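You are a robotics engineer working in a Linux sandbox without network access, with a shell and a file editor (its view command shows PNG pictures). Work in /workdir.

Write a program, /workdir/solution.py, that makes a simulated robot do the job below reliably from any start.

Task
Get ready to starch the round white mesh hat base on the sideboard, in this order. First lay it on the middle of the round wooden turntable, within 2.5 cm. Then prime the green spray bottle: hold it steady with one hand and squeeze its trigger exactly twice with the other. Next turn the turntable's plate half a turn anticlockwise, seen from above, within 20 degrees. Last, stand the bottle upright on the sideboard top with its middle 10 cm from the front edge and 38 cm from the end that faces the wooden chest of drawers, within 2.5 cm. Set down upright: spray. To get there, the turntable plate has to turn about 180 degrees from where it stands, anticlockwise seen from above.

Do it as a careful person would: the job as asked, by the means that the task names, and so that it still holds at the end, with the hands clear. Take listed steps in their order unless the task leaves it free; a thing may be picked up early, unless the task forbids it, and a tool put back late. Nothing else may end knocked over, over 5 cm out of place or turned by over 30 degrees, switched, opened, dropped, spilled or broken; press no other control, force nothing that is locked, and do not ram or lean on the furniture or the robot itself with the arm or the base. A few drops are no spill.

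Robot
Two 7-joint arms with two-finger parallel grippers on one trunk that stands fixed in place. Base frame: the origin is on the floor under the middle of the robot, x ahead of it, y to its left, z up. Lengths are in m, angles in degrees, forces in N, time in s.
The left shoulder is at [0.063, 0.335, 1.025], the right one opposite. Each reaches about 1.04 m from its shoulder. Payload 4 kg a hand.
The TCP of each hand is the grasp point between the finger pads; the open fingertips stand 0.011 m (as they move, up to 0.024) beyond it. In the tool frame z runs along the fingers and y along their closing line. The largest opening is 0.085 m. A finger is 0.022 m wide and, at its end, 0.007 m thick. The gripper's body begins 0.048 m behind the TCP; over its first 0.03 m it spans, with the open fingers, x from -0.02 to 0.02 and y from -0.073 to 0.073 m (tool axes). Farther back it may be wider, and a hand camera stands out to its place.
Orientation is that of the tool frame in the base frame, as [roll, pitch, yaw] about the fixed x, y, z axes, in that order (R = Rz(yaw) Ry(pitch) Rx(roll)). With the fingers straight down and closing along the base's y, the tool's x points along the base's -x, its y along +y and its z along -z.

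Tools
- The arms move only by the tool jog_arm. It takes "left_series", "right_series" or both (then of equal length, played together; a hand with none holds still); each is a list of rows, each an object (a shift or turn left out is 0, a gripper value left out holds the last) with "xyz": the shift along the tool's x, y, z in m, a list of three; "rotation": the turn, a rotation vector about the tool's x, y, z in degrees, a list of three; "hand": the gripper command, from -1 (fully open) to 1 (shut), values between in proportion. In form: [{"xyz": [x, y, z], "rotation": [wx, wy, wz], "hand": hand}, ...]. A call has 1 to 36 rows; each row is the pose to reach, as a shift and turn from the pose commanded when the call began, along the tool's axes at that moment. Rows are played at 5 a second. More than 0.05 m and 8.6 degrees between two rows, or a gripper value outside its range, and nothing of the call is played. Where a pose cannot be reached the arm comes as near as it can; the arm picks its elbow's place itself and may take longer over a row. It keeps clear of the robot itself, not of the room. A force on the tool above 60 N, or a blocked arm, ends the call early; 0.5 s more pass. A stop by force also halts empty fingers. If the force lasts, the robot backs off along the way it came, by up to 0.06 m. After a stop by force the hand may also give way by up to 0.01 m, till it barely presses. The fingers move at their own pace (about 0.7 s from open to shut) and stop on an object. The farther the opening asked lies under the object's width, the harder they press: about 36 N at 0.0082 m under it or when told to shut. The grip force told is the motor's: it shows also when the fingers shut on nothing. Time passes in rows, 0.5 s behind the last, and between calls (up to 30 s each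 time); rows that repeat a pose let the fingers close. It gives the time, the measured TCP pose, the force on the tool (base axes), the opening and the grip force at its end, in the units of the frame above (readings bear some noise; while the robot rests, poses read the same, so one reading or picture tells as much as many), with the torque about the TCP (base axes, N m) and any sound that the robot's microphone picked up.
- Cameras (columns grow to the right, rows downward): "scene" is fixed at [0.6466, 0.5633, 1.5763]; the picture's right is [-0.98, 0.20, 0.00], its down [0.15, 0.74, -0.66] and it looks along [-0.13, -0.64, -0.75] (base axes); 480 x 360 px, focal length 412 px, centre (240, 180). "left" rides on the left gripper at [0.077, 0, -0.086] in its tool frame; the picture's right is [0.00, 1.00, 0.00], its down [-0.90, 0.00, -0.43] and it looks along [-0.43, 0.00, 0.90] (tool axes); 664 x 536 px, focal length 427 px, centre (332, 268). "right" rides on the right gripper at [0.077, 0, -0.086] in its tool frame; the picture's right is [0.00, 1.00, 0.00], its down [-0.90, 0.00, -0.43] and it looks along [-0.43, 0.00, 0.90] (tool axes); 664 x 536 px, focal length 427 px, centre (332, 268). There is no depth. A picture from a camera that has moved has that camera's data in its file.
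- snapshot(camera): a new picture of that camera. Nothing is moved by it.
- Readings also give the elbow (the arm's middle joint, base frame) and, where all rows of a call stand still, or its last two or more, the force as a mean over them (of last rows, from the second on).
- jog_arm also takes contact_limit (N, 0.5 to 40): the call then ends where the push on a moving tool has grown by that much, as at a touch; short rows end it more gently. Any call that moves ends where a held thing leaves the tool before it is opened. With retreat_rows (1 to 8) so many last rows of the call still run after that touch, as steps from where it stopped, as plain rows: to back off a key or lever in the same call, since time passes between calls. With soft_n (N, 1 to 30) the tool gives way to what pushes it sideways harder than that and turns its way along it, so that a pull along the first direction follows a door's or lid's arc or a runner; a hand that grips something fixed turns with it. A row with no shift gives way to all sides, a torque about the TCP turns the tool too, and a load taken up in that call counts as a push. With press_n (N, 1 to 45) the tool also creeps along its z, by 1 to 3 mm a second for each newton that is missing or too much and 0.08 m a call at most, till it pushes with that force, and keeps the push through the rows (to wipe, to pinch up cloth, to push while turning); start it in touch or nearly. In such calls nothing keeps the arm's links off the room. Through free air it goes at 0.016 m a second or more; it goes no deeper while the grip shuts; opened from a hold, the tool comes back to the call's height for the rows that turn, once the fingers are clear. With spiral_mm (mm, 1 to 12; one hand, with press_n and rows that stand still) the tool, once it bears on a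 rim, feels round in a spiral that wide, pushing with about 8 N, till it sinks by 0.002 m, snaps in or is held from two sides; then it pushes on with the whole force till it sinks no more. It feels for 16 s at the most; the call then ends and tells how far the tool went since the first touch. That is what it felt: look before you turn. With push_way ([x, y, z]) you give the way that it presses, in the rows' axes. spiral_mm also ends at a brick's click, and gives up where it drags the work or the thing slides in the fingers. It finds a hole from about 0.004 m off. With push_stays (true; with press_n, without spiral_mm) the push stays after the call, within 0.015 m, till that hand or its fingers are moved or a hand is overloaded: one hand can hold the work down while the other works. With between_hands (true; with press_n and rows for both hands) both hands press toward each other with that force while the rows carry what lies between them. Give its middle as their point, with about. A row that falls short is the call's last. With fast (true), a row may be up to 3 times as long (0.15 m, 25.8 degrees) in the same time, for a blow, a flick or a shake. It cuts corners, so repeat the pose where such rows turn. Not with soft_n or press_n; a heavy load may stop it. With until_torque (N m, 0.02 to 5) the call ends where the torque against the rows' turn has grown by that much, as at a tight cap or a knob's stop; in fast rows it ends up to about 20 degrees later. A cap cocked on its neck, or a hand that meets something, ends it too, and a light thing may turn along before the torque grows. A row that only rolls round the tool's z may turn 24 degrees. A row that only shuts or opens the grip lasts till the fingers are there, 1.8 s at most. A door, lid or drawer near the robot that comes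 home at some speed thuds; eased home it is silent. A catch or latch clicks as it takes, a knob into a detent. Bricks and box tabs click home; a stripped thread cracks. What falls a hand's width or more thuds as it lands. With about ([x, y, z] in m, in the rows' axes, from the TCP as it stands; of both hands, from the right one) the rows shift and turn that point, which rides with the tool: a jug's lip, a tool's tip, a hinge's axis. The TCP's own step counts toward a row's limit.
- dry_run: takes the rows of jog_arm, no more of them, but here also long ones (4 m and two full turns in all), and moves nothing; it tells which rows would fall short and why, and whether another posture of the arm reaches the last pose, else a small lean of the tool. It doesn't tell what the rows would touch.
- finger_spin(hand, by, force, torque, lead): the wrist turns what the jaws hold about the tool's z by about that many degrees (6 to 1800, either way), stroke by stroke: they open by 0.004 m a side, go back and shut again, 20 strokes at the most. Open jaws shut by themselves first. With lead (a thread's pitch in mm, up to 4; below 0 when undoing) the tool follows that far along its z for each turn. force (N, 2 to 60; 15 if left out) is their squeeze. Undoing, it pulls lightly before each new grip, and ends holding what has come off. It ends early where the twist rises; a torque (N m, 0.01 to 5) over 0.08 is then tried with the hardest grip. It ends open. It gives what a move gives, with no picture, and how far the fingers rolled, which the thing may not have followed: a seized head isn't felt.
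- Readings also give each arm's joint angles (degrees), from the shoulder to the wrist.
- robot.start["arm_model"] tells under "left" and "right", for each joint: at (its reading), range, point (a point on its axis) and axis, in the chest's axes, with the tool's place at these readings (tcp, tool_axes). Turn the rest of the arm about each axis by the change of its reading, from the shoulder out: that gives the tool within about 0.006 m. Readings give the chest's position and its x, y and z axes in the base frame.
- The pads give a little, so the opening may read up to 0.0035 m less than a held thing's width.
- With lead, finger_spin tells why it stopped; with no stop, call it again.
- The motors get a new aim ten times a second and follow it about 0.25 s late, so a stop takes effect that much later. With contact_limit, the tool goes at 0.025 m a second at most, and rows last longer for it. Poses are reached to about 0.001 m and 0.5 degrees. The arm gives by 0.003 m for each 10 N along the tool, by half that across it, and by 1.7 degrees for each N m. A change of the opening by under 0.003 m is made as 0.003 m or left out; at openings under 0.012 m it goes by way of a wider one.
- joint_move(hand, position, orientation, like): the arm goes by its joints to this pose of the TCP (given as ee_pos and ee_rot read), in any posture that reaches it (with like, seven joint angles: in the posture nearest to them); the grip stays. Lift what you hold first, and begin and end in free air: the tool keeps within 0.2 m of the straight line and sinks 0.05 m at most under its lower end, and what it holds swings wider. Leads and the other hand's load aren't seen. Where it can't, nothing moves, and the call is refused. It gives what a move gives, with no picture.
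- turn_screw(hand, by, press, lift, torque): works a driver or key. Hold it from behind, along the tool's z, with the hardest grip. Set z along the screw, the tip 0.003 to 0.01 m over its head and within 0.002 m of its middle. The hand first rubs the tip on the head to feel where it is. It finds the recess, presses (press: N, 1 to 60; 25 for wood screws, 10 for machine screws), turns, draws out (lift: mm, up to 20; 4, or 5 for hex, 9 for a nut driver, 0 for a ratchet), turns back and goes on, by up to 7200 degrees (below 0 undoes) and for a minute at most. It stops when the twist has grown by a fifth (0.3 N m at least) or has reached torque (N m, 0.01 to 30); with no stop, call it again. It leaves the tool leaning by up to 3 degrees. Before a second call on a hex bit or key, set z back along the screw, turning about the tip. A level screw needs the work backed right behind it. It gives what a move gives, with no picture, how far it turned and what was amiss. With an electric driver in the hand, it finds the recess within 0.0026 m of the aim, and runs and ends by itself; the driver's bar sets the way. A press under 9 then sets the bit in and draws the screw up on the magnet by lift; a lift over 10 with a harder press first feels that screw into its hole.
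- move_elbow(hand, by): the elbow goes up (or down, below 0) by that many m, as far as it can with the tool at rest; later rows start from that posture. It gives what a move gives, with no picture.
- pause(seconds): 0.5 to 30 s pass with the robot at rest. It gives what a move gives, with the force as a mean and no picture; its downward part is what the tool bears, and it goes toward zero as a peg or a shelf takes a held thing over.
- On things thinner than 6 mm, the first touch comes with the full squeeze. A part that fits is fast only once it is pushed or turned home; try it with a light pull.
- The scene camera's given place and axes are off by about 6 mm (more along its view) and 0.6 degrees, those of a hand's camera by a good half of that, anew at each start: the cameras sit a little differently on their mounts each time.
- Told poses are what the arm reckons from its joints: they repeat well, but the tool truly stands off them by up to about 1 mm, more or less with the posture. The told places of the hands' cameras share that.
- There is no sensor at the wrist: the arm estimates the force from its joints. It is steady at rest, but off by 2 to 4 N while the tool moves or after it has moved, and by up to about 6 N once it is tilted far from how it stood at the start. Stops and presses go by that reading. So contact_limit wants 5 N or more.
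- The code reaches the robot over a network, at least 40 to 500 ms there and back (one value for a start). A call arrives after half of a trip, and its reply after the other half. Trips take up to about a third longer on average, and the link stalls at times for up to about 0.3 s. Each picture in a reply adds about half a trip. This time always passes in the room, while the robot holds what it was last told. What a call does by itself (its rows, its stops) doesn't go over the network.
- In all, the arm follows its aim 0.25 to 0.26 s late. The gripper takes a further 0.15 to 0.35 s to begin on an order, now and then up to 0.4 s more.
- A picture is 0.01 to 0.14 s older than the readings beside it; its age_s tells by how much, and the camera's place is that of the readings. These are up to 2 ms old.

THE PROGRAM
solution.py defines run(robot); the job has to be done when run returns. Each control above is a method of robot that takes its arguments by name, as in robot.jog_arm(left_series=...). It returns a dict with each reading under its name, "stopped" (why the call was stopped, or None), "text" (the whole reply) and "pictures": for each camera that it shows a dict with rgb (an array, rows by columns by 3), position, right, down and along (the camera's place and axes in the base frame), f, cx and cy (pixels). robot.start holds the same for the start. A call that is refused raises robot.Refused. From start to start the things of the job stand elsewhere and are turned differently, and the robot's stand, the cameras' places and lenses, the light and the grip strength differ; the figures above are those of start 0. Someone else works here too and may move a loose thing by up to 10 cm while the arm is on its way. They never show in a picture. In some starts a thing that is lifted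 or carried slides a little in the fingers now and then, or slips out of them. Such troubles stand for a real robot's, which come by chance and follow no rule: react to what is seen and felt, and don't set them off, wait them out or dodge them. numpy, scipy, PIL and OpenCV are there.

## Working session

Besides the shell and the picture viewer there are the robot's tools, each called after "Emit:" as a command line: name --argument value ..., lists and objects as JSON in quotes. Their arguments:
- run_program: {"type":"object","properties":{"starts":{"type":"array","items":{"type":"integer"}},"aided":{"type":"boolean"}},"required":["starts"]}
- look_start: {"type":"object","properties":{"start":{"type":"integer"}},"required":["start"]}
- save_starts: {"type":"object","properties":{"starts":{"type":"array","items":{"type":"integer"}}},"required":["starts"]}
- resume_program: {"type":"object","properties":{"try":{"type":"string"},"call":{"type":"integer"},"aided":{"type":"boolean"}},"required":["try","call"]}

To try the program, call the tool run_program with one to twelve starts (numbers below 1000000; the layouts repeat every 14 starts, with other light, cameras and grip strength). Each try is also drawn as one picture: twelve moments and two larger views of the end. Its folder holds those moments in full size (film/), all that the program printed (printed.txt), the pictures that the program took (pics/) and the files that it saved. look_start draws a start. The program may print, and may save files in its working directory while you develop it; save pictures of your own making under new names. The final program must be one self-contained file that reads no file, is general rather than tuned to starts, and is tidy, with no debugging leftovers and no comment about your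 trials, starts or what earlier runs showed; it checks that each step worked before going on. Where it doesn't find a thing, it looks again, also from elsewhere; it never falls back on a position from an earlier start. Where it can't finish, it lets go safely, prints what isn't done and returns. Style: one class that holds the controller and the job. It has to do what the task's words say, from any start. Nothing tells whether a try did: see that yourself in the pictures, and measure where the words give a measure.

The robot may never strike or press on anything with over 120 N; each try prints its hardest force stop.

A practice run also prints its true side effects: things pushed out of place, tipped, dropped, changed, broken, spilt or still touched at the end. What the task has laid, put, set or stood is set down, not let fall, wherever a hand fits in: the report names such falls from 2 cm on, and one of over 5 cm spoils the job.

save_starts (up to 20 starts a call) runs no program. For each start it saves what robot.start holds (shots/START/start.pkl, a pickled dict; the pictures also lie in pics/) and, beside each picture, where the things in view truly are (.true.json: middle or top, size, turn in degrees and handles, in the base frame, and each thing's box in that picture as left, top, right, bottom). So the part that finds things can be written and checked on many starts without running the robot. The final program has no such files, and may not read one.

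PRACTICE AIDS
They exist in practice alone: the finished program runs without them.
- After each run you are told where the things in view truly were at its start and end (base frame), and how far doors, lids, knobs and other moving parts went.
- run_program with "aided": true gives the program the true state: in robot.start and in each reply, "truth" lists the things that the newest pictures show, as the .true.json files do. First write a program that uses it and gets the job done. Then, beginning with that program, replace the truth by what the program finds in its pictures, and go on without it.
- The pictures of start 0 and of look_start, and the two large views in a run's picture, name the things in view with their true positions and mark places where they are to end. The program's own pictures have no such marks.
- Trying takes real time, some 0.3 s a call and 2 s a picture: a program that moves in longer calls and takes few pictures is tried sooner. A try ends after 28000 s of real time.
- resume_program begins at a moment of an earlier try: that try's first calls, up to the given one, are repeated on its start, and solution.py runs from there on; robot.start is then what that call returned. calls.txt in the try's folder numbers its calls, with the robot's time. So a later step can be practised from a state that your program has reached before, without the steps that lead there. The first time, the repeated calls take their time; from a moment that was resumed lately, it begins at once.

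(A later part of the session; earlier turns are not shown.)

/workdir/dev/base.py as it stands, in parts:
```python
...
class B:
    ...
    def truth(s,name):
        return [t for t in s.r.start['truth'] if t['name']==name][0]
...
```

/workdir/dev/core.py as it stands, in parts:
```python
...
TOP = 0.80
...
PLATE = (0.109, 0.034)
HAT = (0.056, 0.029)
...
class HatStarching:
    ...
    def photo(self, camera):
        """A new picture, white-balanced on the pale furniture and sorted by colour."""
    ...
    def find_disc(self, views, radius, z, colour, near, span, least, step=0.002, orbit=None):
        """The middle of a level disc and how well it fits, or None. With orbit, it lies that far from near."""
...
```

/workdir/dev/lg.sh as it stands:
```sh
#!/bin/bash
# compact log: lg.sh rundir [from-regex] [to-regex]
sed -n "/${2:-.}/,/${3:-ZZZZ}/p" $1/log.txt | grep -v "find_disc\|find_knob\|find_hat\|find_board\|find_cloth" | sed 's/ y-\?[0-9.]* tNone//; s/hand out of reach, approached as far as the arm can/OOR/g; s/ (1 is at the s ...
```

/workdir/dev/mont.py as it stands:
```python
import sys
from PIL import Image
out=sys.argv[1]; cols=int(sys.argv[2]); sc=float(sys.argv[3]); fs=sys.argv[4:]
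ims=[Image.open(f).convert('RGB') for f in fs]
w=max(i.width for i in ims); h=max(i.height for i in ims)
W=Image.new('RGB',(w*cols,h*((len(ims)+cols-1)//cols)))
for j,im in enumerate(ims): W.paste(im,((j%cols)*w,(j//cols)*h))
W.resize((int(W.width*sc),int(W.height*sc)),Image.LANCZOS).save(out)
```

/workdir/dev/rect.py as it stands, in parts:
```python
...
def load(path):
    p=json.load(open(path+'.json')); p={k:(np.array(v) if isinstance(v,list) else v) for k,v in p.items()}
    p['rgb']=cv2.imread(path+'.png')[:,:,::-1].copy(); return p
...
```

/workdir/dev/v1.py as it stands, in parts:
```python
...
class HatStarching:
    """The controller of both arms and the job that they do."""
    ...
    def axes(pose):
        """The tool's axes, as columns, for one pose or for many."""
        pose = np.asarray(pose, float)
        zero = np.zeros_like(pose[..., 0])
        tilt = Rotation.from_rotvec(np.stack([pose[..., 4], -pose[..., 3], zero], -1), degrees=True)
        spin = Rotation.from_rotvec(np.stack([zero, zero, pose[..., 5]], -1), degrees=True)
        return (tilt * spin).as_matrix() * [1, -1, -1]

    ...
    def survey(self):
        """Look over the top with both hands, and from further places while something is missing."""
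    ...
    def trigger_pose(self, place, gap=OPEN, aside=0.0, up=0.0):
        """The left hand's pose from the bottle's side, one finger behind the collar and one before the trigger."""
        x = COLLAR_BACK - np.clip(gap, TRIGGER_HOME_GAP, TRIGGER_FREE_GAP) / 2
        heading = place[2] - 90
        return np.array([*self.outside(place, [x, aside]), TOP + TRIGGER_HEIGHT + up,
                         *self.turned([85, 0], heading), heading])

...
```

View /workdir/runs/013_start3/film.png

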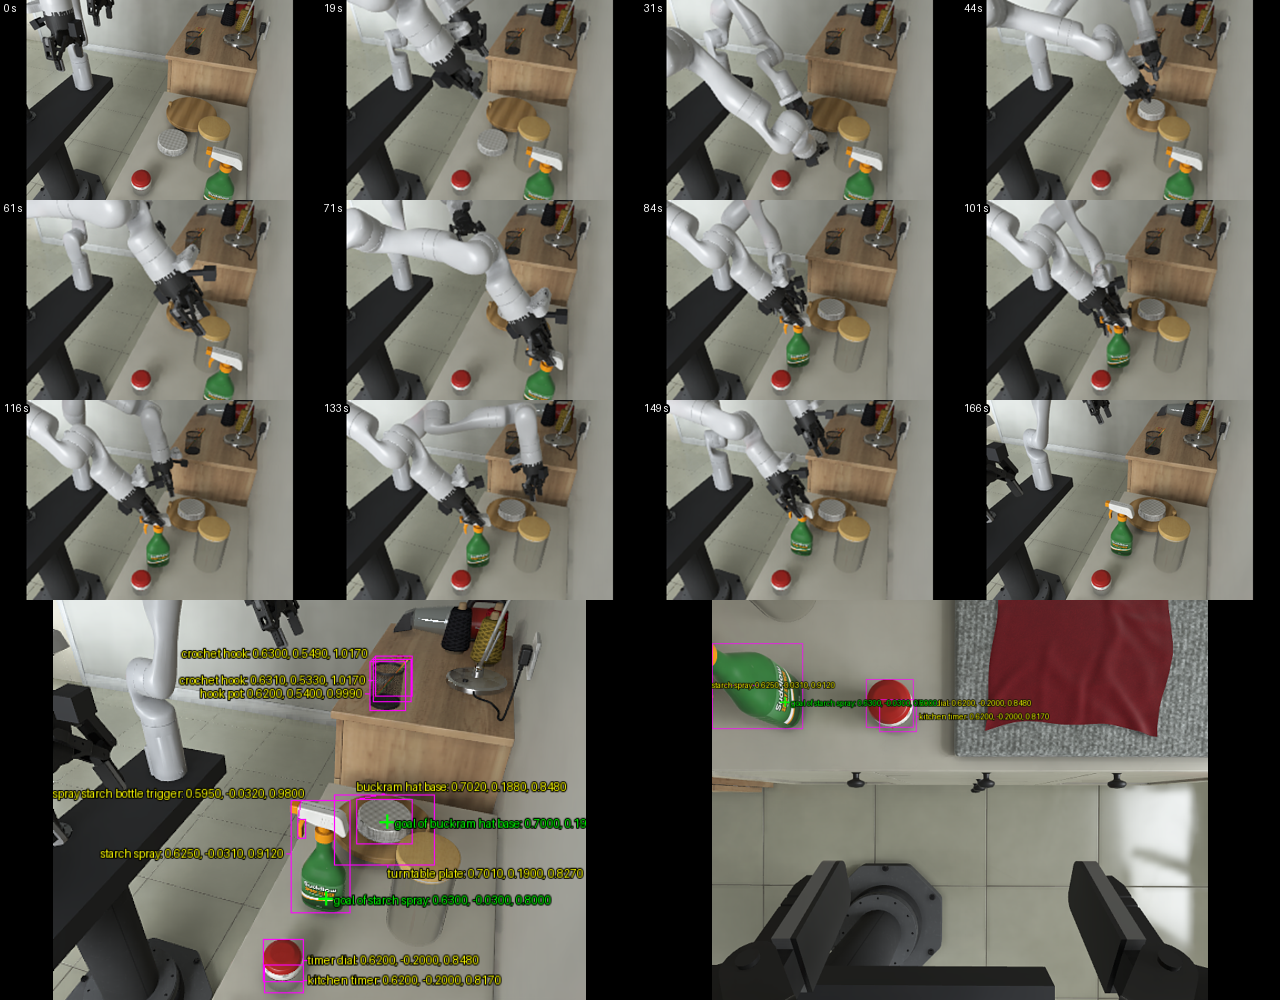

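```bash
cd /workdir; cat runs/014_start2/solution.py | tail -90; cat runs/014_start2/printed.txt | head -60
```

```text
    def plan_turn(self, by):
        def cost(plan):
            path = self.knob_path(by, *plan)
            if not all(-140 < pose[5] < 170 for pose in path):
                return np.inf
            ends = [self.shifted(pose, up) for pose in (path[0], path[-1]) for up in np.arange(0, 0.11, 0.02)]
            room = [*self.hand_room("left", path, KNOB_CAGE, ("knob", "plate")),
                    *self.hand_room("left", ends, KNOB_OPEN, ("knob", "plate"))]
            return self.crowding(room) + 0.005 * plan[1] + 0.2 * (plan[0] % 360 == 0)

        plan = min(itertools.product((-360, -180, 0, 180), (15, 25, 35)), key=cost)
        if cost(plan) > 1.6:
            raise RuntimeError("there is no room to lead the knob round")
        return plan

    def look_at_knob(self):
        """Place the plate and its knob from where the left hand is; tell whether they were seen."""
        views = [self.photo("left")]
        found = self.find_disc(views, PLATE[0], TOP + PLATE[1], "wood", self.plate, 0.13, 0.2)
        if found is None:
            return False
        self.plate = found[0]
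        knob = self.find_knob(views)
        if knob is not None:
            self.knob = knob
        return knob is not None

    def lead_knob(self, by):
        """Cage the knob loosely between the left fingers and lead it round."""
        path = self.knob_path(by, *self.plan_turn(by))
        if (self.travel({"left": self.shifted(path[0], up=0.06)}, {"left": KNOB_OPEN})
                and self.move({"left": path[0]}, step=0.005, contact_limit=TOUCH)):
            self.set_gap("left", KNOB_CAGE)
            self.play({"left": path[1:]})
            self.set_gap("left", KNOB_OPEN)
        self.move({"left": self.shifted(self.aim["left"], up=0.08)}, step=0.02)

    def turn_plate(self):
        goal = None
        for _ in range(ATTEMPTS):
            self.travel({"left": np.array([*(self.plate - [0.06, 0]), 1.12, 32, 0, 0])}, {"left": OPEN})
            if not self.look_at_knob():
                continue
            goal = self.knob + 180 if goal is None else goal
            remaining = self.wrapped(goal - self.knob - 90) + 90
            if abs(remaining) < 8:
                return
            self.lead_knob(remaining)
        raise RuntimeError("the plate did not go half a turn")

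    # ----------------------------------------------------------------------- job

    def run(self):
        steps = [("laying the hat base on the turntable", self.lay_hat),
                 ("priming the bottle", self.prime_bottle),
                 ("turning the plate", self.turn_plate),
                 ("standing the bottle at its place", self.stand_bottle)]
        try:
            self.survey()
            while steps:
                steps[0][1]()
                steps.pop(0)
        except (RuntimeError, self.robot.Refused) as trouble:
            print(f"Stopped: {trouble}. Not done: {'; '.join(name for name, _ in steps)}.")
        for hand in HANDS:
            self.park(hand)


def run(robot):
    HatStarching(robot).run()

def run(robot):
    j=HatStarching(robot); j.aim['left'][5]=-62; j.adopt_pose('left')
    place=np.array([0.602,-0.085,28.0])
    def st(tag,snap=True):
        r=j.reading; now=''
        if snap:
            T={t['name']:t for t in robot.snapshot(camera='left')['truth']}; now=(T['spray starch bottle trigger']['now'],T['starch spray']['centre'],T['starch spray']['tilt'])
        print(tag,r['left_finger_gap'],r['left_gripper_force'],r.get('heard'),now,r['left_wrist_force'])
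    for g in (0.068,0.064,0.060,0.056,0.052,0.047):
        j.play({'left':[j.trigger_pose(place,g)]*2},{'left':g}); st(g)
    for g in (0.052,0.056,0.059,0.062,0.070):
        j.play({'left':[j.trigger_pose(place,g)]*2},{'left':g}); st(g)
    for k in range(3):
        j.play({'left':[j.trigger_pose(place,g) for g in (0.064,0.058,0.052,0.052,0.052)]},{'left':0.047}); st('quick')
        j.play({'left':[j.trigger_pose(place,g) for g in (0.052,0.058,0.064,0.064,0.064)]},{'left':0.072}); st('open',False)
    for k in range(2):
        gs=np.repeat([0.068, 0.064, 0.060, 0.056, 0.052, 0.047, 0.047], 2)
        j.play({'left':[j.trigger_pose(place,g) for g in gs]},{'left':gs}); st('slow')
        j.play({'left':[j.trigger_pose(place,g) for g in (0.052,0.058,0.064,0.064,0.064)]},{'left':0.072}); st('open',False)
0.068 0.0684 0.1 None (-0.0, [0.594, -0.085, 0.913], 1) [1.6, -1.8, -1.1]
0.064 0.0648 1.6 None (-0.0, [0.594, -0.085, 0.913], 1) [4.5, -0.3, -1.7]
0.06 0.0596 9.2 None (5.4, [0.593, -0.086, 0.913], 1) [4.5, 1.1, -0.8]
0.056 0.0596 10.0 click (6.8, [0.593, -0.086, 0.913], 1) [3.1, -0.2, -0.7]
0.052 0.0533 12.4 click (20.0, [0.593, -0.087, 0.913], 1) [2.2, -0.3, -0.6]
0.047 0.0525 41.1 click (20.0, [0.593, -0.086, 0.913], 1) [2.4, 0.0, -1.6]
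0.052 0.0555 10.5 click (20.0, [0.593, -0.085, 0.913], 0) [1.6, -0.3, -1.8]
0.056 0.0555 12.2 click (13.4, [0.592, -0.085, 0.913], 0) [7.4, -1.3, -1.4]
0.059 0.0614 7.8 None (2.7, [0.592, -0.084, 0.913], 0) [4.5, -2.4, -0.4]
0.062 0.0625 1.9 click (-0.0, [0.592, -0.084, 0.913], 0) [5.4, -3.3, -2.1]
0.07 0.0703 0.1 None (-0.0, [0.592, -0.084, 0.913], 0) [3.2, -3.0, -1.0]
quick 0.0525 34.1 click (20.0, [0.593, -0.087, 0.913], 1) [1.5, 0.5, -1.7]
open 0.0725 0.1 None  [3.6, -2.1, 0.6]
quick 0.0522 33.3 click (20.0, [0.592, -0.087, 0.913], 1) [3.8, 1.2, -0.7]
open 0.0722 0.1 None  [4.4, -2.8, -1.3]
quick 0.0522 26.5 click (20.0, [0.592, -0.087, 0.913], 1) [2.2, 0.5, -1.5]
open 0.0725 0.1 None  [3.4, -2.8, -1.1]
slow 0.0522 33.1 click, click (20.0, [0.592, -0.087, 0.913], 1) [2.1, -1.0, -1.3]
open 0.0725 0.0 None  [3.0, -2.5, 0.0]
slow 0.0522 26.4 click, click (20.0, [0.592, -0.087, 0.913], 1) [2.4, 0.4, -0.9]
open 0.0722 0.1 None  [4.5, -2.3, 0.7]
```

```bash
cd /workdir; tail -40 runs/015_start1/solution.py; cat runs/015_start1/printed.txt | head -60; cat dev/t5.py | head -50; cat dev/t6.py | head -60
```

```text
                 ("turning the plate", self.turn_plate),
                 ("standing the bottle at its place", self.stand_bottle)]
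        try:
            self.survey()
            while steps:
                steps[0][1]()
                steps.pop(0)
        except (RuntimeError, self.robot.Refused) as trouble:
            print(f"Stopped: {trouble}. Not done: {'; '.join(name for name, _ in steps)}.")
        for hand in HANDS:
            self.park(hand)


def run(robot):
    HatStarching(robot).run()

def run(robot):
    j=HatStarching(robot)
    for h in HANDS: j.aim[h][5]=0; j.adopt_pose(h)
    def st(tag):
        r=j.reading
        print(tag,'%.1f'%r['time'],[(r[h+'_ee_pos'],np.round(r[h+'_joint angles']).astype(int).tolist(),r[h+'_elbow']) for h in HANDS],{k:v for k,v in r.items() if k not in robot.start},r['stopped'])
    def jm(h,pose,like):
        pose=np.array(pose,float)
        try:
            j.reading=robot.joint_move(hand=h,position=pose[:3].tolist(),orientation=Rotation.from_matrix(j.axes(pose)).as_euler('xyz',degrees=True).tolist(),like=like)
        except robot.Refused as e: print('refused',e)
        j.aim[h][5]=pose[5]; j.adopt_pose(h); st('jm '+h)
    st('start')
    jm('left',[0.58,0.22,1.2,32,0,0],[15,10,0,78,10,63,-20])
    jm('right',[0.58,-0.12,1.2,32,0,0],[25,14,0,71,15,68,-32])
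    jm('left',[0.58,0.22,1.2,32,0,0],[15,10,0,78,10,63,-20])
    j.move({'left':np.array([0.62,0.15,1.10,*j.turned([68,0],-70),-70])}); st('watch')
    robot.snapshot(camera='left')
    j.move({'left':j.trigger_pose(np.array([0.59,-0.09,28]),aside=0.14,up=0.09)}); st('trig near')
    j.move({'left':j.trigger_pose(np.array([0.59,-0.09,28]),aside=0.0,up=0.0)}); st('trig near')
    j.move({'left':j.trigger_pose(np.array([0.59,-0.09,28]),aside=0.14,up=0.14)}); st('trig near')
    j.move({'left':np.array([0.58,0.22,1.2,32,0,0])}); st('home')
    j.reading=robot.move_elbow(hand='left',by=0.2); st('elbow')
    jm('left',[0.58,0.22,1.2,32,0,0],[15,10,0,78,10,63,-20])
start 106.9 [([0.5599, 0.1202, 1.2202], [141, -7, 96, 95, 53, 52, -64], [0.1029, 0.3491, 1.4429]), ([0.5595, -0.2393, 1.2207], [72, -10, 44, 103, 42, 42, -47], [0.0449, -0.397, 1.4401])] {} None
jm left 113.3 [([0.5798, 0.2198, 1.2004], [18, 8, 0, 78, 10, 64, -19], [0.118, 0.3168, 1.441]), ([0.5595, -0.2394, 1.2207], [72, -10, 44, 103, 42, 42, -47], [0.0449, -0.397, 1.4401])] {} None
jm right 116.3 [([0.5796, 0.2201, 1.2003], [18, 8, 1, 78, 10, 64, -19], [0.118, 0.3168, 1.441]), ([0.5801, -0.1197, 1.1998], [29, 14, -2, 71, 18, 68, -33], [0.1508, -0.286, 1.433])] {} None
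jm left 117.1 [([0.5796, 0.22, 1.2002], [18, 8, 1, 78, 10, 64, -19], [0.118, 0.3168, 1.441]), ([0.58, -0.1196, 1.2001], [29, 14, -2, 71, 18, 68, -33], [0.1508, -0.286, 1.433])] {} None
watch 121.3 [([0.6209, 0.1503, 1.1], [-26, 32, -23, 93, -67, 61, 116], [0.256, 0.4321, 1.3829]), ([0.58, -0.1196, 1.2001], [29, 14, -2, 71, 18, 68, -33], [0.1508, -0.286, 1.433])] {"left joints allow a turn about the tool's z of": [60.0, -290.0]} None
trig near 123.2 [([0.512, 0.0266, 1.0517], [-10, 35, -22, 132, -123, 66, 174], [0.2921, 0.379, 1.3719]), ([0.5801, -0.1194, 1.2], [29, 14, -2, 71, 18, 68, -33], [0.1508, -0.286, 1.433])] {"left joints allow a turn about the tool's z of": [0.0, -360.0]} None
trig near 124.8 [([0.5776, -0.0985, 0.9625], [20, 51, -3, 115, -139, 73, 172], [0.3668, 0.223, 1.2909]), ([0.58, -0.1194, 1.2], [29, 14, -2, 71, 18, 68, -33], [0.1508, -0.286, 1.433])] {"left joints allow a turn about the tool's z of": [80.0, -360.0]} None
trig near 126.4 [([0.5113, 0.0265, 1.1022], [14, 24, 10, 131, -119, 75, 155], [0.226, 0.2949, 1.41]), ([0.58, -0.1197, 1.2001], [29, 14, -2, 71, 18, 68, -33], [0.1508, -0.286, 1.433])] {"left joints allow a turn about the tool's z of": [20.0, -360.0]} None
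home 130.9 [([0.5804, 0.2205, 1.2004], [30, 8, 16, 79, 7, 63, -16], [0.1138, 0.306, 1.4411]), ([0.58, -0.1196, 1.2], [29, 14, -2, 71, 18, 68, -33], [0.1508, -0.286, 1.433])] {"left joints allow a turn about the tool's z of": [190.0, -160.0]} None
elbow 131.8 [([0.5802, 0.2203, 1.2002], [30, 8, 15, 79, 7, 63, -16], [0.1138, 0.306, 1.4411]), ([0.58, -0.1196, 1.2001], [29, 14, -2, 71, 18, 68, -33], [0.1508, -0.286, 1.433])] {'left hand out of reach, approached as far as the arm can': 'row 1'} None
jm left 133.4 [([0.5801, 0.2201, 1.1996], [16, 8, -1, 78, 10, 63, -19], [0.1181, 0.3191, 1.4411]), ([0.58, -0.1196, 1.2001], [29, 14, -2, 71, 18, 68, -33], [0.1508, -0.286, 1.433])] {} None
import pickle,glob,numpy as np,cv2,sys,time
sys.path.insert(0,'/workdir/dev')
import core
from core import *
core.DBG=1
class Fake:
    def __init__(s,start): s.start=start
    def snapshot(s,camera): return {'pictures':{camera:s.pic}}
fs=sorted(glob.glob('/workdir/runs/*_start1[01]?/survey.pkl'),key=lambda f:f.split('start')[1])
for f in fs:
    d=pickle.load(open(f,'rb')); T=d['T']; r=Fake(d['start']); j=HatStarching(r); V=[]
    for tag,c,p in d['pics']: r.pic=p; V.append(j.photo(c))
    P=np.array(T['turntable']['top'][:2]); j.plate=P
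    b=j.find_board(V)
    print(f.split('start')[1][:3],None if b is None else (np.round((b[:2]-P-[-.17,.16])*1000),b[2]))
import pickle,glob,numpy as np,cv2,sys,time
sys.path.insert(0,'/workdir/dev')
import core
from core import *
class Fake:
    def __init__(s,start): s.start=start
    def snapshot(s,camera): return {'pictures':{camera:s.pic}}
fs=sorted(glob.glob('/workdir/runs/*_start1[01]?/survey.pkl'),key=lambda f:f.split('start')[1])
out=[]
for f in fs:
    d=pickle.load(open(f,'rb')); T=d['T']; r=Fake(d['start']); j=HatStarching(r); V=[]
    for tag,c,p in d['pics']: r.pic=p; V.append(j.photo(c))
    S=np.array(T['starch spray']['centre'])+[.0095,0,0]; tr=np.array([*S[:2],0])
    grid = j.level_grid((0.75, -0.1), 0.45, TOP, 0.005)
    votes = sum(j.sample(view, view["colours"][colour], grid + [0, 0, z]) for view in V
                        for colour, z in (("green", 0.05), ("green", 0.08), ("green", 0.11), ("green", 0.14),
                                          ("orange", 0.17)))
    votes = cv2.GaussianBlur(votes, (0, 0), 1.5)
    foot = grid[np.unravel_index(votes.argmax(), votes.shape)][:2]
    b=j.find_bottle(V,tr,0)
    print(f.split('start')[1][:3],np.round((foot-S[:2])*1000),np.round((b-tr)*[1000,1000,1]),[round(float(j.bottle_overlap(v,b)),2) for v in V],[int(v['colours']['orange'].sum()) for v in V],[int(v['colours']['green'].sum()) for v in V])
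    if f.split('start')[1][:3] in('100','102','105','113'):
        row=[]
        for v in V:
            im=v['rgb'].copy(); im[v['colours']['orange']]=(255,0,255); im[v['colours']['green']]=(0,255,255); row.append(im)
        out.append(np.hstack(row))
cv2.imwrite('dev/m.png',cv2.resize(np.vstack(out)[:,:,::-1],None,fx=.6,fy=.6,interpolation=cv2.INTER_AREA))
```

```bash
cd /workdir; python3 - <<'E'
import pickle,glob,numpy as np
for f in sorted(glob.glob('/workdir/runs/*_start1[01]?/survey.pkl'),key=lambda f:int(f.split('start')[1][:3])%14):
    d=pickle.load(open(f,'rb')); T=d['T']; P=np.array(T['turntable']['top'][:2]); C=P+[-.17,.16]
    g=lambda n:np.round(np.array(T[n]['centre'][:2])-C,3).tolist()
    print(int(f.split('start')[1][:3])%14,'corner',np.round(C,3),'hat',g('buckram hat base'),'bottle',g('starch spray'),'jar',g('wooden jar lid'),'timer',g('timer dial'))
d=pickle.load(open('shots/0/start.pkl','rb')); print(d['arm_model']['left'])
E
```

```text
0 corner [0.58 0.35] hat [0.046, -0.346] bottle [0.213, -0.596] jar [0.269, -0.38] timer [0.09, -0.55]
1 corner [0.53 0.3 ] hat [0.055, -0.441] bottle [0.369, -0.494] jar [0.352, -0.38] timer [0.09, -0.55]
2 corner [0.48 0.35] hat [0.09, -0.393] bottle [0.336, -0.506] jar [0.31, -0.348] timer [0.09, -0.55]
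3 corner [0.53 0.35] hat [0.135, -0.337] bottle [0.317, -0.517] jar [0.276, -0.38] timer [0.09, -0.55]
4 corner [0.53 0.35] hat [0.059, -0.326] bottle [0.351, -0.497] jar [0.362, -0.38] timer [0.09, -0.55]
5 corner [0.53 0.3 ] hat [0.052, -0.336] bottle [0.358, -0.595] jar [0.31, -0.423] timer [0.09, -0.55]
6 corner [0.53 0.3 ] hat [0.063, -0.349] bottle [0.188, -0.54] jar [0.31, -0.409] timer [0.09, -0.55]
7 corner [0.53 0.35] hat [0.15, -0.437] bottle [0.309, -0.569] jar [0.279, -0.38] timer [0.09, -0.55]
8 corner [0.58 0.3 ] hat [0.065, -0.41] bottle [0.307, -0.554] jar [0.258, -0.38] timer [0.09, -0.55]
9 corner [0.53 0.35] hat [0.144, -0.356] bottle [0.326, -0.514] jar [0.31, -0.339] timer [0.09, -0.55]
10 corner [0.48 0.4 ] hat [0.172, -0.352] bottle [0.356, -0.42] jar [0.31, -0.32] timer [0.09, -0.55]
11 corner [0.53 0.3 ] hat [0.118, -0.351] bottle [0.327, -0.576] jar [0.31, -0.411] timer [0.09, -0.55]
12 corner [0.53 0.3 ] hat [0.187, -0.338] bottle [0.312, -0.601] jar [0.353, -0.38] timer [0.09, -0.55]
13 corner [0.58 0.3 ] hat [0.063, -0.356] bottle [0.15, -0.463] jar [0.31, -0.337] timer [0.09, -0.55]
{'at': [31.45, 2.8, 0.49, 75.43, -0.03, 101.77, 149.0], 'range': [[-175.0, 175.0], [-126.0, 126.0], [-175.0, 175.0], [2.0, 145.0], [-175.0, 175.0], [-117.0, 117.0], [-175.0, 175.0]], 'point': [[0.06, 0.33, -0.1284], [0.0628, 0.3346, 0.0], [0.0749, 0.3347, 0.2101], [0.0804, 0.3238, 0.4203], [0.2521, 0.2134, 0.4628], [0.3409, 0.1599, 0.4844], [0.3408, 0.1597, 0.3169]], 'axis': [[0.0, 0.0, -1.0], [0.5217, 0.8531, 0.0], [0.0416, -0.0255, 0.9988], [0.5144, 0.8576, 0.0004], [0.8395, -0.5036, 0.204], [0.5145, 0.8575, -0.0001], [-0.0001, -0.0001, -1.0]], 'slides': [False, False, False, False, False, False, False], 'tcp': [0.3408, 0.1597, 0.1749], 'tool_axes': [[-1.0, -0.0006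, 0.0001], [-0.0006, 1.0, -0.0001], [-0.0001, -0.0001, -1.0]]}
```

```bash
cd /workdir; cat > dev/ik.py <<'E'
import pickle,numpy as np,sys
sys.path.insert(0,'/workdir/dev')
from scipy.spatial.transform import Rotation as R
from scipy.optimize import least_squares
S0=pickle.load(open('/workdir/shots/0/start.pkl','rb'))
def fk(h,q,upto=7):
    m=S0['arm_model'][h]; Rm=np.eye(3); t=np.zeros(3); pts=[]
    for i in range(7):
        a=np.array(m['axis'][i]); a=a/np.linalg.norm(a); p=np.array(m['point'][i]); pts.append(Rm@p+t+[0,0,1.0247])
        r=R.from_rotvec(a*np.radians(q[i]-m['at'][i])).as_matrix()
        t=Rm@(p-r@p)+t; Rm=Rm@r
    return Rm@np.array(m['tcp'])+t+[0,0,1.0247], Rm@np.array(m['tool_axes']).T, np.array(pts)
def ik(h,pos,axes,q0,q3=None):
    def res(q):
        p,A,_=fk(h,q)
        e=[*(1000*(p-pos)),*R.from_matrix(A.T@axes).as_rotvec(degrees=True)*3]
        return np.array(e+([0.3*(q[2]-q3)] if q3 is not None else [])+list(0.002*(q-q0)))
    s=least_squares(res,np.array(q0,float)); return s.x,np.abs(s.fun[:6]).max()
if __name__=='__main__':
    from core import *
    class F: start=S0
    j=HatStarching(F())
    print(fk('left',[20, 51, -3, 115, -139, 73, 172])[0])
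    for cx,cy in ((.48,.35),(.48,.40),(.53,.30),(.53,.35),(.58,.30)):
        for yaw in (28,40,50):
            pl=np.array([cx+.11,cy-.435,yaw]); out=[]
            for aside,up in ((.14,.09),(.10,0),(0,0)):
                pose=j.trigger_pose(pl,aside=aside,up=up)
                for q3 in (-22,10):
                    q,e=ik('left',pose[:3],j.axes(pose),[20,51,0,115,-130,73,160],q3)
                    out.append('%d/%d/%d'%(q[3],q[5],q[6]))
            print(cx,cy,yaw,out)
E
python3 dev/ik.py
```

```text
[ 0.58170004 -0.09259567  0.95969096]
0.48 0.35 28 ['131/66/173', '132/81/163', '128/70/188', '129/89/173', '114/63/183', '115/79/164']
0.48 0.35 40 ['143/73/186', '144/81/172', '137/83/198', '138/94/176', '120/70/193', '121/78/169']
0.48 0.35 50 ['146/81/191', '147/81/174', '140/94/197', '140/95/172', '121/76/197', '122/76/172']
0.48 0.4 28 ['132/67/170', '132/84/163', '129/69/187', '130/90/174', '118/64/182', '118/82/166']
0.48 0.4 40 ['145/73/185', '146/84/173', '140/83/200', '141/97/179', '124/72/192', '125/83/170']
0.48 0.4 50 ['151/83/191', '152/87/175', '145/97/200', '146/102/175', '127/79/196', '128/82/172']
0.53 0.3 28 ['121/60/170', '122/75/158', '116/63/182', '117/81/165', '101/55/178', '102/70/158']
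0.53 0.3 40 ['131/65/185', '132/73/167', '125/73/193', '126/82/170', '107/60/190', '108/68/166']
0.53 0.3 50 ['134/71/192', '134/71/174', '127/81/197', '128/81/172', '108/65/197', '109/65/172']
0.53 0.35 28 ['122/62/167', '123/78/158', '119/64/181', '119/84/166', '105/57/177', '106/74/159']
0.53 0.35 40 ['134/67/182', '135/76/167', '129/74/194', '129/87/172', '112/63/189', '113/72/166']
0.53 0.35 50 ['139/73/190', '140/76/173', '132/84/197', '133/87/172', '114/68/195', '115/71/170']
0.58 0.3 28 ['112/56/164', '113/72/152', '107/58/175', '108/77/159', '92/50/170', '92/66/152']
0.58 0.3 40 ['123/59/181', '124/69/163', '116/66/190', '117/76/167', '98/53/186', '99/62/162']
0.58 0.3 50 ['126/64/191', '127/66/171', '119/73/196', '120/75/171', '100/58/196', '101/60/169']
```

```bash
cd /workdir; cat > /tmp/a.py <<'E'
import sys; sys.path.insert(0,'/workdir/dev')
from ik import *
from core import *
class F: start=S0
j=HatStarching(F())
for cx,cy in ((.48,.35),(.53,.30),(.58,.30)):
  for pitch in (85,78):
    for yaw in (0,10,20,28):
        pl=np.array([cx+.11,cy-.435,yaw]); out=[]
        for aside,up in ((.14,.09),(.10,0),(0,0)):
            pose=j.trigger_pose(pl,aside=aside,up=up); pose[3:5]*=pitch/85
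            for q3 in (-10,10):
                q,e=ik('left',pose[:3],j.axes(pose),[20,51,0,115,-130,73,160],q3)
                out.append('%d/%d/%d'%(q[3],q[5],q[6]))
        print(cx,cy,pitch,yaw,out,np.round(fk('left',q)[2][[3,5]],2).tolist())
E
python3 /tmp/a.py
```

```text
0.48 0.35 85 0 ['91/82/137', '91/94/138', '91/78/148', '92/92/148', '89/72/147', '90/86/145'] [[0.4, 0.23, 1.25], [0.57, 0.22, 0.99]]
0.48 0.35 85 10 ['107/76/148', '108/88/147', '106/73/160', '107/88/158', '100/68/158', '100/82/153'] [[0.38, 0.22, 1.27], [0.52, 0.22, 0.99]]
0.48 0.35 85 20 ['122/72/160', '122/83/156', '119/73/173', '120/87/167', '109/67/168', '110/79/160'] [[0.36, 0.2, 1.28], [0.47, 0.2, 0.99]]
0.48 0.35 85 28 ['132/72/169', '132/81/163', '128/77/182', '129/89/173', '115/69/176', '115/79/164'] [[0.35, 0.18, 1.29], [0.43, 0.18, 0.99]]
0.48 0.35 78 0 ['90/78/131', '90/89/134', '92/73/143', '92/85/144', '89/66/141', '90/79/141'] [[0.38, 0.23, 1.28], [0.57, 0.22, 1.03]]
0.48 0.35 78 10 ['106/70/141', '106/81/141', '106/67/154', '107/80/153', '100/61/152', '100/73/148'] [[0.36, 0.22, 1.3], [0.52, 0.21, 1.03]]
0.48 0.35 78 20 ['120/64/151', '121/74/149', '119/65/167', '120/77/161', '109/58/163', '109/69/155'] [[0.34, 0.21, 1.31], [0.47, 0.19, 1.03]]
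0.48 0.35 78 28 ['130/61/160', '130/69/156', '128/66/176', '128/77/168', '114/58/171', '115/67/160'] [[0.32, 0.19, 1.32], [0.43, 0.17, 1.03]]
0.53 0.3 85 0 ['79/79/130', '80/91/131', '79/76/140', '80/88/139', '74/69/138', '75/81/136'] [[0.41, 0.2, 1.22], [0.62, 0.17, 0.99]]
0.53 0.3 85 10 ['97/72/142', '97/83/141', '95/70/153', '96/83/149', '86/64/149', '87/76/144'] [[0.39, 0.19, 1.25], [0.57, 0.17, 0.99]]
0.53 0.3 85 20 ['112/67/155', '112/78/150', '108/68/166', '109/81/159', '96/61/161', '96/72/152'] [[0.37, 0.17, 1.26], [0.52, 0.15, 0.99]]
0.53 0.3 85 28 ['121/66/165', '122/75/158', '117/70/175', '117/81/165', '102/61/170', '102/70/158'] [[0.35, 0.16, 1.27], [0.48, 0.13, 0.99]]
0.53 0.3 78 0 ['78/75/125', '79/86/126', '79/70/134', '80/83/135', '74/64/132', '75/76/131'] [[0.4, 0.21, 1.24], [0.62, 0.17, 1.03]]
0.53 0.3 78 10 ['95/66/135', '96/77/135', '95/63/147', '95/76/145', '86/56/143', '87/69/139'] [[0.38, 0.2, 1.27], [0.57, 0.16, 1.03]]
0.53 0.3 78 20 ['110/59/147', '110/69/143', '108/60/160', '108/72/154', '95/52/155', '96/63/147'] [[0.35, 0.18, 1.29], [0.52, 0.14, 1.03]]
0.53 0.3 78 28 ['119/55/157', '120/64/151', '116/60/170', '117/70/161', '101/50/165', '102/60/153'] [[0.33, 0.16, 1.3], [0.48, 0.12, 1.03]]
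0.58 0.3 85 0 ['66/80/122', '66/91/123', '66/77/131', '66/88/131', '60/70/128', '61/81/127'] [[0.43, 0.21, 1.18], [0.67, 0.17, 0.99]]
0.58 0.3 85 10 ['86/71/135', '86/83/134', '84/69/145', '84/82/142', '75/62/141', '75/74/137'] [[0.41, 0.2, 1.22], [0.62, 0.17, 0.99]]
0.58 0.3 85 20 ['102/65/148', '102/76/144', '98/65/159', '99/78/152', '85/58/153', '86/69/146'] [[0.39, 0.18, 1.24], [0.57, 0.15, 0.99]]
0.58 0.3 85 28 ['112/62/159', '113/72/152', '107/66/169', '108/77/159', '92/56/163', '92/66/152'] [[0.37, 0.16, 1.26], [0.53, 0.13, 0.99]]
0.58 0.3 78 0 ['65/77/117', '65/87/119', '66/72/126', '66/83/127', '60/65/122', '61/76/123'] [[0.42, 0.21, 1.21], [0.67, 0.17, 1.03]]
0.58 0.3 78 10 ['84/66/128', '85/77/128', '84/63/139', '84/75/137', '74/56/134', '75/68/131'] [[0.4, 0.2, 1.24], [0.62, 0.16, 1.03]]
0.58 0.3 78 20 ['100/58/140', '101/69/137', '98/57/152', '98/70/147', '85/50/146', '85/61/140'] [[0.37, 0.19, 1.27], [0.57, 0.14, 1.03]]
0.58 0.3 78 28 ['110/53/151', '111/63/145', '107/56/163', '107/67/154', '91/47/157', '92/57/147'] [[0.35, 0.17, 1.28], [0.53, 0.12, 1.03]]
```

```bash
cd /workdir; python3 dev/mont.py dev/m.png 4 0.5 runs/013_start3/pics/0{17_left,22_left,25_left,29_left,18_right,23_right,26_right,30_right}.png; cat runs/013_start3/pics/029_left.json; cat runs/013_start3/calls.txt | head -30
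```

```text
{"position": [0.6495, 0.2254, 0.9804], "right": [-0.9217, -0.0862, -0.3784], "down": [-0.0892, 0.996, -0.0096], "along": [0.3777, 0.0249, -0.9256], "f": 427.4, "cx": 332.0, "cy": 268.0, "age_s": 0.039}1 3.6 s jog_arm
2 7.1 s jog_arm
3 7.3 s snapshot
4 7.6 s snapshot
5 9.8 s jog_arm
6 10.0 s snapshot
7 10.3 s snapshot
8 19.0 s jog_arm
9 22.7 s jog_arm
10 22.9 s snapshot
11 23.1 s snapshot
12 24.3 s jog_arm
13 27.5 s jog_arm
14 27.7 s snapshot
15 28.0 s snapshot
16 29.1 s jog_arm
17 31.2 s jog_arm
18 31.4 s snapshot
19 31.7 s snapshot
20 33.5 s jog_arm
21 33.6 s snapshot
22 33.9 s snapshot
23 38.3 s jog_arm
24 38.5 s snapshot
25 38.8 s snapshot
26 40.2 s jog_arm
27 42.2 s jog_arm
28 43.9 s jog_arm
29 48.7 s jog_arm
30 48.9 s snapshot
```

View /workdir/dev/m.png

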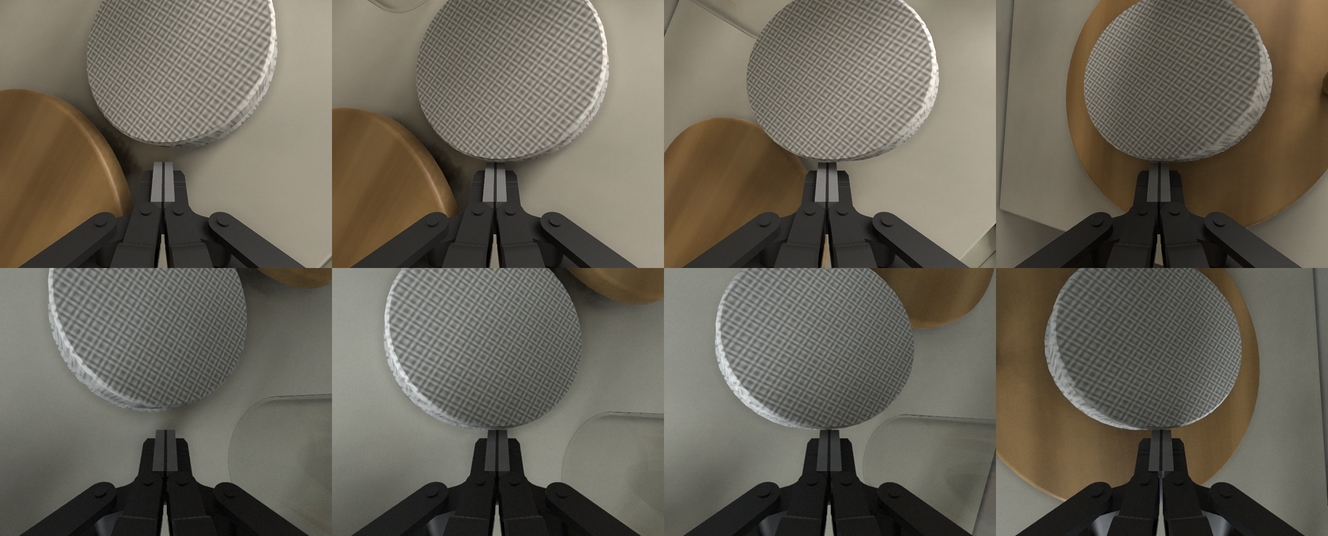

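```bash
cd /workdir; cat > dev/util.py <<'E'
import json,glob,pickle,re,sys,numpy as np
sys.path.insert(0,'/workdir/dev')
from PIL import Image
S0=pickle.load(open('/workdir/shots/0/start.pkl','rb'))
def load(f):
    d=json.load(open(f[:-4]+'.json')); d={k:(np.array(v) if isinstance(v,list) else v) for k,v in d.items()}
    d['rgb']=np.array(Image.open(f).convert('RGB')); return d
class Fake:
    def __init__(s): s.start=S0
    def snapshot(s,camera): return {'pictures':{camera:s.pic}}
def run_views(j,run):
    """[(call, camera, truth, view)]"""
    T=pickle.load(open(run+'/truth.pkl','rb'))
    fs=[f for f in sorted(glob.glob(run+'/pics/*.png')) if not f.split('/')[-1].startswith('000')]
    out=[]
    for (n,c,t),f in zip(T,fs):
        j.robot.pic=load(f); v=j.photo(c); v['file']=f; out.append((n,c,t,v))
    return out
E
cat > /tmp/a.py <<'E'
import sys; sys.path.insert(0,'/workdir/dev')
from util import *
from core import *
for run in sorted(glob.glob('/workdir/runs/013_*')):
    j=HatStarching(Fake()); V=run_views(j,run)
    idx=[i for i,(n,c,t,v) in enumerate(V) if c=='left' and t['buckram hat base']['centre'][2]>0.853]
    for i in idx:
        t=V[i][2]; H=np.array(t['buckram hat base']['centre']); P=np.array(t['turntable']['top'])
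        vs=[V[i][3],V[i+1][3]]
        sc=[]
        for z in (H[2]+.015,TOP+.029):
            f=j.find_disc(vs,HAT[0],z,'pale',H,0.02,0.0); sc.append(round(f[1],2))
        f=j.find_disc(vs,PLATE[0],TOP+PLATE[1],'wood',P,0.12,0.0)
        print(run[-6:],V[i][0],H,t['buckram hat base']['tilt'],sc,'plate',np.round((f[0]-P[:2])*1000),round(f[1],2))
E
python3 /tmp/a.py
```

```text
Traceback (most recent call last):
  File "/tmp/a.py", line 13, in <module>
    f=j.find_disc(vs,PLATE[0],TOP+PLATE[1],'wood',P,0.12,0.0)
  File "/workdir/dev/core.py", line 375, in find_disc
    return np.average(places, 0, peaks ** 4), peaks.max()
           ~~~~~~~~~~^^^^^^^^^^^^^^^^^^^^^^^
ZeroDivisionError: Weights sum to zero, can't be normalized
```

```bash
cd /workdir; sed -i "s/f=j.find_disc(vs,HAT\[0\],z,'pale',H,0.02,0.0); sc.append(round(f\[1\],2))/f=j.find_disc(vs,HAT[0],z,'pale',H,0.02,0.01); sc.append(f and round(float(f[1]),2))/; s/P,0.12,0.0)/P,0.12,0.01) or (P[:2]+1,0)/" /tmp/a.py; python3 /tmp/a.py
```

```text
start1 21 [ 0.588 -0.135  0.861] 1 [0.34, 0.24] plate [1000. 1000.] 0
start1 25 [0.693 0.144 0.862] 0 [0.4, 0.33] plate [-3.  4.] 0.22
start2 21 [ 0.571 -0.042  0.862] 1 [0.3, 0.32] plate [1000. 1000.] 0
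start2 25 [0.652 0.19  0.862] 1 [0.4, 0.35] plate [-4.  4.] 0.21
start3 21 [0.666 0.011 0.862] 1 [0.31, 0.33] plate [-7. -3.] 0.18
start3 24 [0.697 0.192 0.861] 5 [0.45, 0.36] plate [-1.  1.] 0.17
start4 34 [ 0.6   -0.05   0.862] 1 [0.3, 0.34] plate [1000. 1000.] 0
start4 38 [0.701 0.193 0.862] 1 [0.42, 0.32] plate [-0.  1.] 0.22
start5 21 [ 0.582 -0.034  0.862] 1 [0.37, 0.23] plate [1000. 1000.] 0
start5 25 [0.691 0.143 0.861] 1 [0.41, 0.32] plate [4. 2.] 0.24
start6 34 [ 0.628 -0.109  0.861] 1 [0.42, 0.26] plate [1000. 1000.] 0
start6 38 [0.699 0.137 0.862] 2 [0.48, 0.33] plate [ 3. -4.] 0.14
start7 21 [ 0.68  -0.089  0.862] 1 [0.33, 0.28] plate [1000. 1000.] 0
start7 25 [0.702 0.189 0.861] 7 [0.44, 0.3] plate [ 1. -1.] 0.23
```

```bash
cd /workdir; cat > /tmp/a.py <<'E'
import sys; sys.path.insert(0,'/workdir/dev')
from util import *
from core import *
def mesh_area(view):
    grey = view["shade"].mean(2)
    grain = cv2.GaussianBlur(abs(grey - cv2.GaussianBlur(grey, (0, 0), 4)), (0, 0), 8)
    return grain
ims=[]
for run in sorted(glob.glob('/workdir/runs/013_*')):
    j=HatStarching(Fake()); V=run_views(j,run)
    L=[x for x in V if x[1]=='left']
    for a,b in zip(L,L[1:]):
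        if np.linalg.norm(a[3]['position']-b[3]['position'])<0.001 and a[3]['position'][2]>1.1:
            A,B=a[3]['colours']['green'],b[3]['colours']['green']
            print(run[-6:],a[0],b[0],A.sum(),B.sum(),'xor %.2f'%((A^B).sum()/(A.sum()+1)),np.round(np.argwhere(A).mean(0)-np.argwhere(B).mean(0),1))
    i=[i for i,(n,c,t,v) in enumerate(V) if c=='left' and t['buckram hat base']['centre'][2]>0.853]
    if i:
        i=i[0]
        for k in (0,1):
            out=[]
            for v in (V[i-2+k][3],V[i+k][3]):
                g=mesh_area(v); H=np.array(V[i-2][2]['buckram hat base']['centre'])
                out.append((np.round(np.percentile(g[:330],[10,30,60,75,90]),3).tolist(),int((g[:330]>0.5*np.percentile(g[:330],85)).sum())))
            print('    mesh',out)
E
python3 /tmp/a.py
```

```text
start1 37 41 2267 2252 xor 0.01 [0.1 0.4]
start1 51 55 2247 2265 xor 0.01 [ 0.  -0.1]
start1 65 69 2255 2258 xor 0.00 [-0.  0.]
start1 91 95 3711 3718 xor 0.03 [ 0.  -0.3]
    mesh [([0.002, 0.007, 0.078, 0.079, 0.081], 130971), ([0.002, 0.015, 0.077, 0.079, 0.081], 138008)]
    mesh [([0.007, 0.012, 0.088, 0.09, 0.092], 120708), ([0.007, 0.009, 0.088, 0.09, 0.093], 123052)]
start2 37 41 2742 2740 xor 0.02 [-0.3  0.9]
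    mesh [([0.003, 0.004, 0.091, 0.093, 0.095], 111653), ([0.003, 0.004, 0.091, 0.095, 0.097], 120626)]
    mesh [([0.002, 0.003, 0.075, 0.08, 0.083], 110912), ([0.002, 0.003, 0.073, 0.079, 0.082], 109516)]
start3 36 40 1854 1821 xor 0.03 [-0.1  0.4]
    mesh [([0.002, 0.005, 0.087, 0.09, 0.091], 111277), ([0.002, 0.004, 0.087, 0.09, 0.092], 109762)]
    mesh [([0.004, 0.007, 0.084, 0.087, 0.089], 113637), ([0.005, 0.009, 0.084, 0.087, 0.089], 114876)]
start4 50 54 2755 2768 xor 0.01 [ 0.2 -0.5]
start4 74 84 4076 4092 xor 0.06 [1.3 0.3]
    mesh [([0.003, 0.004, 0.087, 0.089, 0.092], 116437), ([0.002, 0.005, 0.088, 0.091, 0.094], 124958)]
    mesh [([0.004, 0.006, 0.091, 0.094, 0.097], 115484), ([0.003, 0.004, 0.092, 0.095, 0.098], 114891)]
start5 37 41 2017 2021 xor 0.06 [0.4 0.7]
start5 51 55 2040 2037 xor 0.03 [ 0.2 -0.2]
start5 65 69 2034 2026 xor 0.01 [ 0.1 -0.1]
start5 79 83 2027 2039 xor 0.03 [ 0.2 -0.4]
start5 95 99 2034 2030 xor 0.01 [ 0.1 -0. ]
start5 109 113 2044 2032 xor 0.02 [-0.2 -0.2]
    mesh [([0.004, 0.009, 0.083, 0.085, 0.087], 127891), ([0.004, 0.011, 0.083, 0.085, 0.087], 127869)]
    mesh [([0.003, 0.007, 0.089, 0.092, 0.094], 126801), ([0.003, 0.015, 0.09, 0.092, 0.094], 127533)]
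start6 50 54 3236 3214 xor 0.02 [ 0.  -0.4]
    mesh [([0.005, 0.007, 0.087, 0.094, 0.096], 119786), ([0.004, 0.012, 0.091, 0.094, 0.097], 133608)]
    mesh [([0.005, 0.007, 0.087, 0.09, 0.093], 117340), ([0.003, 0.01, 0.087, 0.09, 0.093], 122126)]
start7 37 41 2629 2664 xor 0.04 [ 0.4 -0.3]
    mesh [([0.004, 0.007, 0.082, 0.084, 0.086], 118256), ([0.004, 0.008, 0.081, 0.083, 0.086], 123792)]
    mesh [([0.003, 0.005, 0.089, 0.091, 0.094], 120264), ([0.003, 0.006, 0.088, 0.091, 0.094], 122492)]
```

```bash
cd /workdir; grep -h "find_bottle" runs/013_*/log.txt | awk -F'(' '{print $2}' | tr -d ')' | awk '{m=0; for(i=1;i<=NF;i++) if($i>m) m=$i; print NF, m}' | sort -k1,1 -k2,2n | awk '{a[$1]=a[$1]" "$2} END{for(k in a) print k":"a[k]}'; W=220 dev/lg.sh runs/013_start2 take_bottle carry_bottle
```

```text
1: 0.638 0.6602 0.6658 0.672 0.6752 0.6768 0.6801 0.7157 0.719 0.7192 0.7195 0.7471 0.7546 0.765 0.7714 0.7925 0.8035 0.8079 0.8087 0.8145 0.8189 0.8427
2: 0.5911 0.5918 0.5953 0.5969 0.5978 0.5986 0.6016 0.6722 0.6799 0.689 0.6972 0.7268 0.7446 0.7502 0.7535
4: 0.7124 0.7247 0.7335 0.7449 0.7459 0.7671 0.7755 0.7759 0.7934 0.7941 0.796 0.7989 0.7994 0.8013 0.8063 0.8077 0.827 0.8298 0.831 0.8355 0.8355 0.8358 0.8363 0.8386 0.8406 0.8425 0.8433 0.8531 0.8542
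[42 76s] take_bottle -> True 
[42 76s] plan_bottle_way -> arr(28, 3) 
[43 77s] play -> True r [0.823, -0.1533, 1.0251] F[1.1, 0.8, -3.8] g0.0241/44 q[28, 45, 25, 58, -12, 43, -10]
[45 84s] play -> True r [0.5897, -0.0857, 1.026] F[1.5, 0.0, 5.4] g0.0241/44 q[29, 17, 7, 104, -14, 22, 16]
      !! call 46 jog_arm stopped in row 4 (right hand): the force on the tool changed by as much as was asked; the commanded pose now lies on the row's line, as far along as the tool got {'stopped in row 4 (right hand)':
[46 86s] play -> False r [0.5895, -0.0861, 1.0259] F[-0.1, 0.2, 3.0] g0.0241/44 q[28, 16, 7, 104, -14, 22, 17]
[46 86s] carry_bottle -> True 
```

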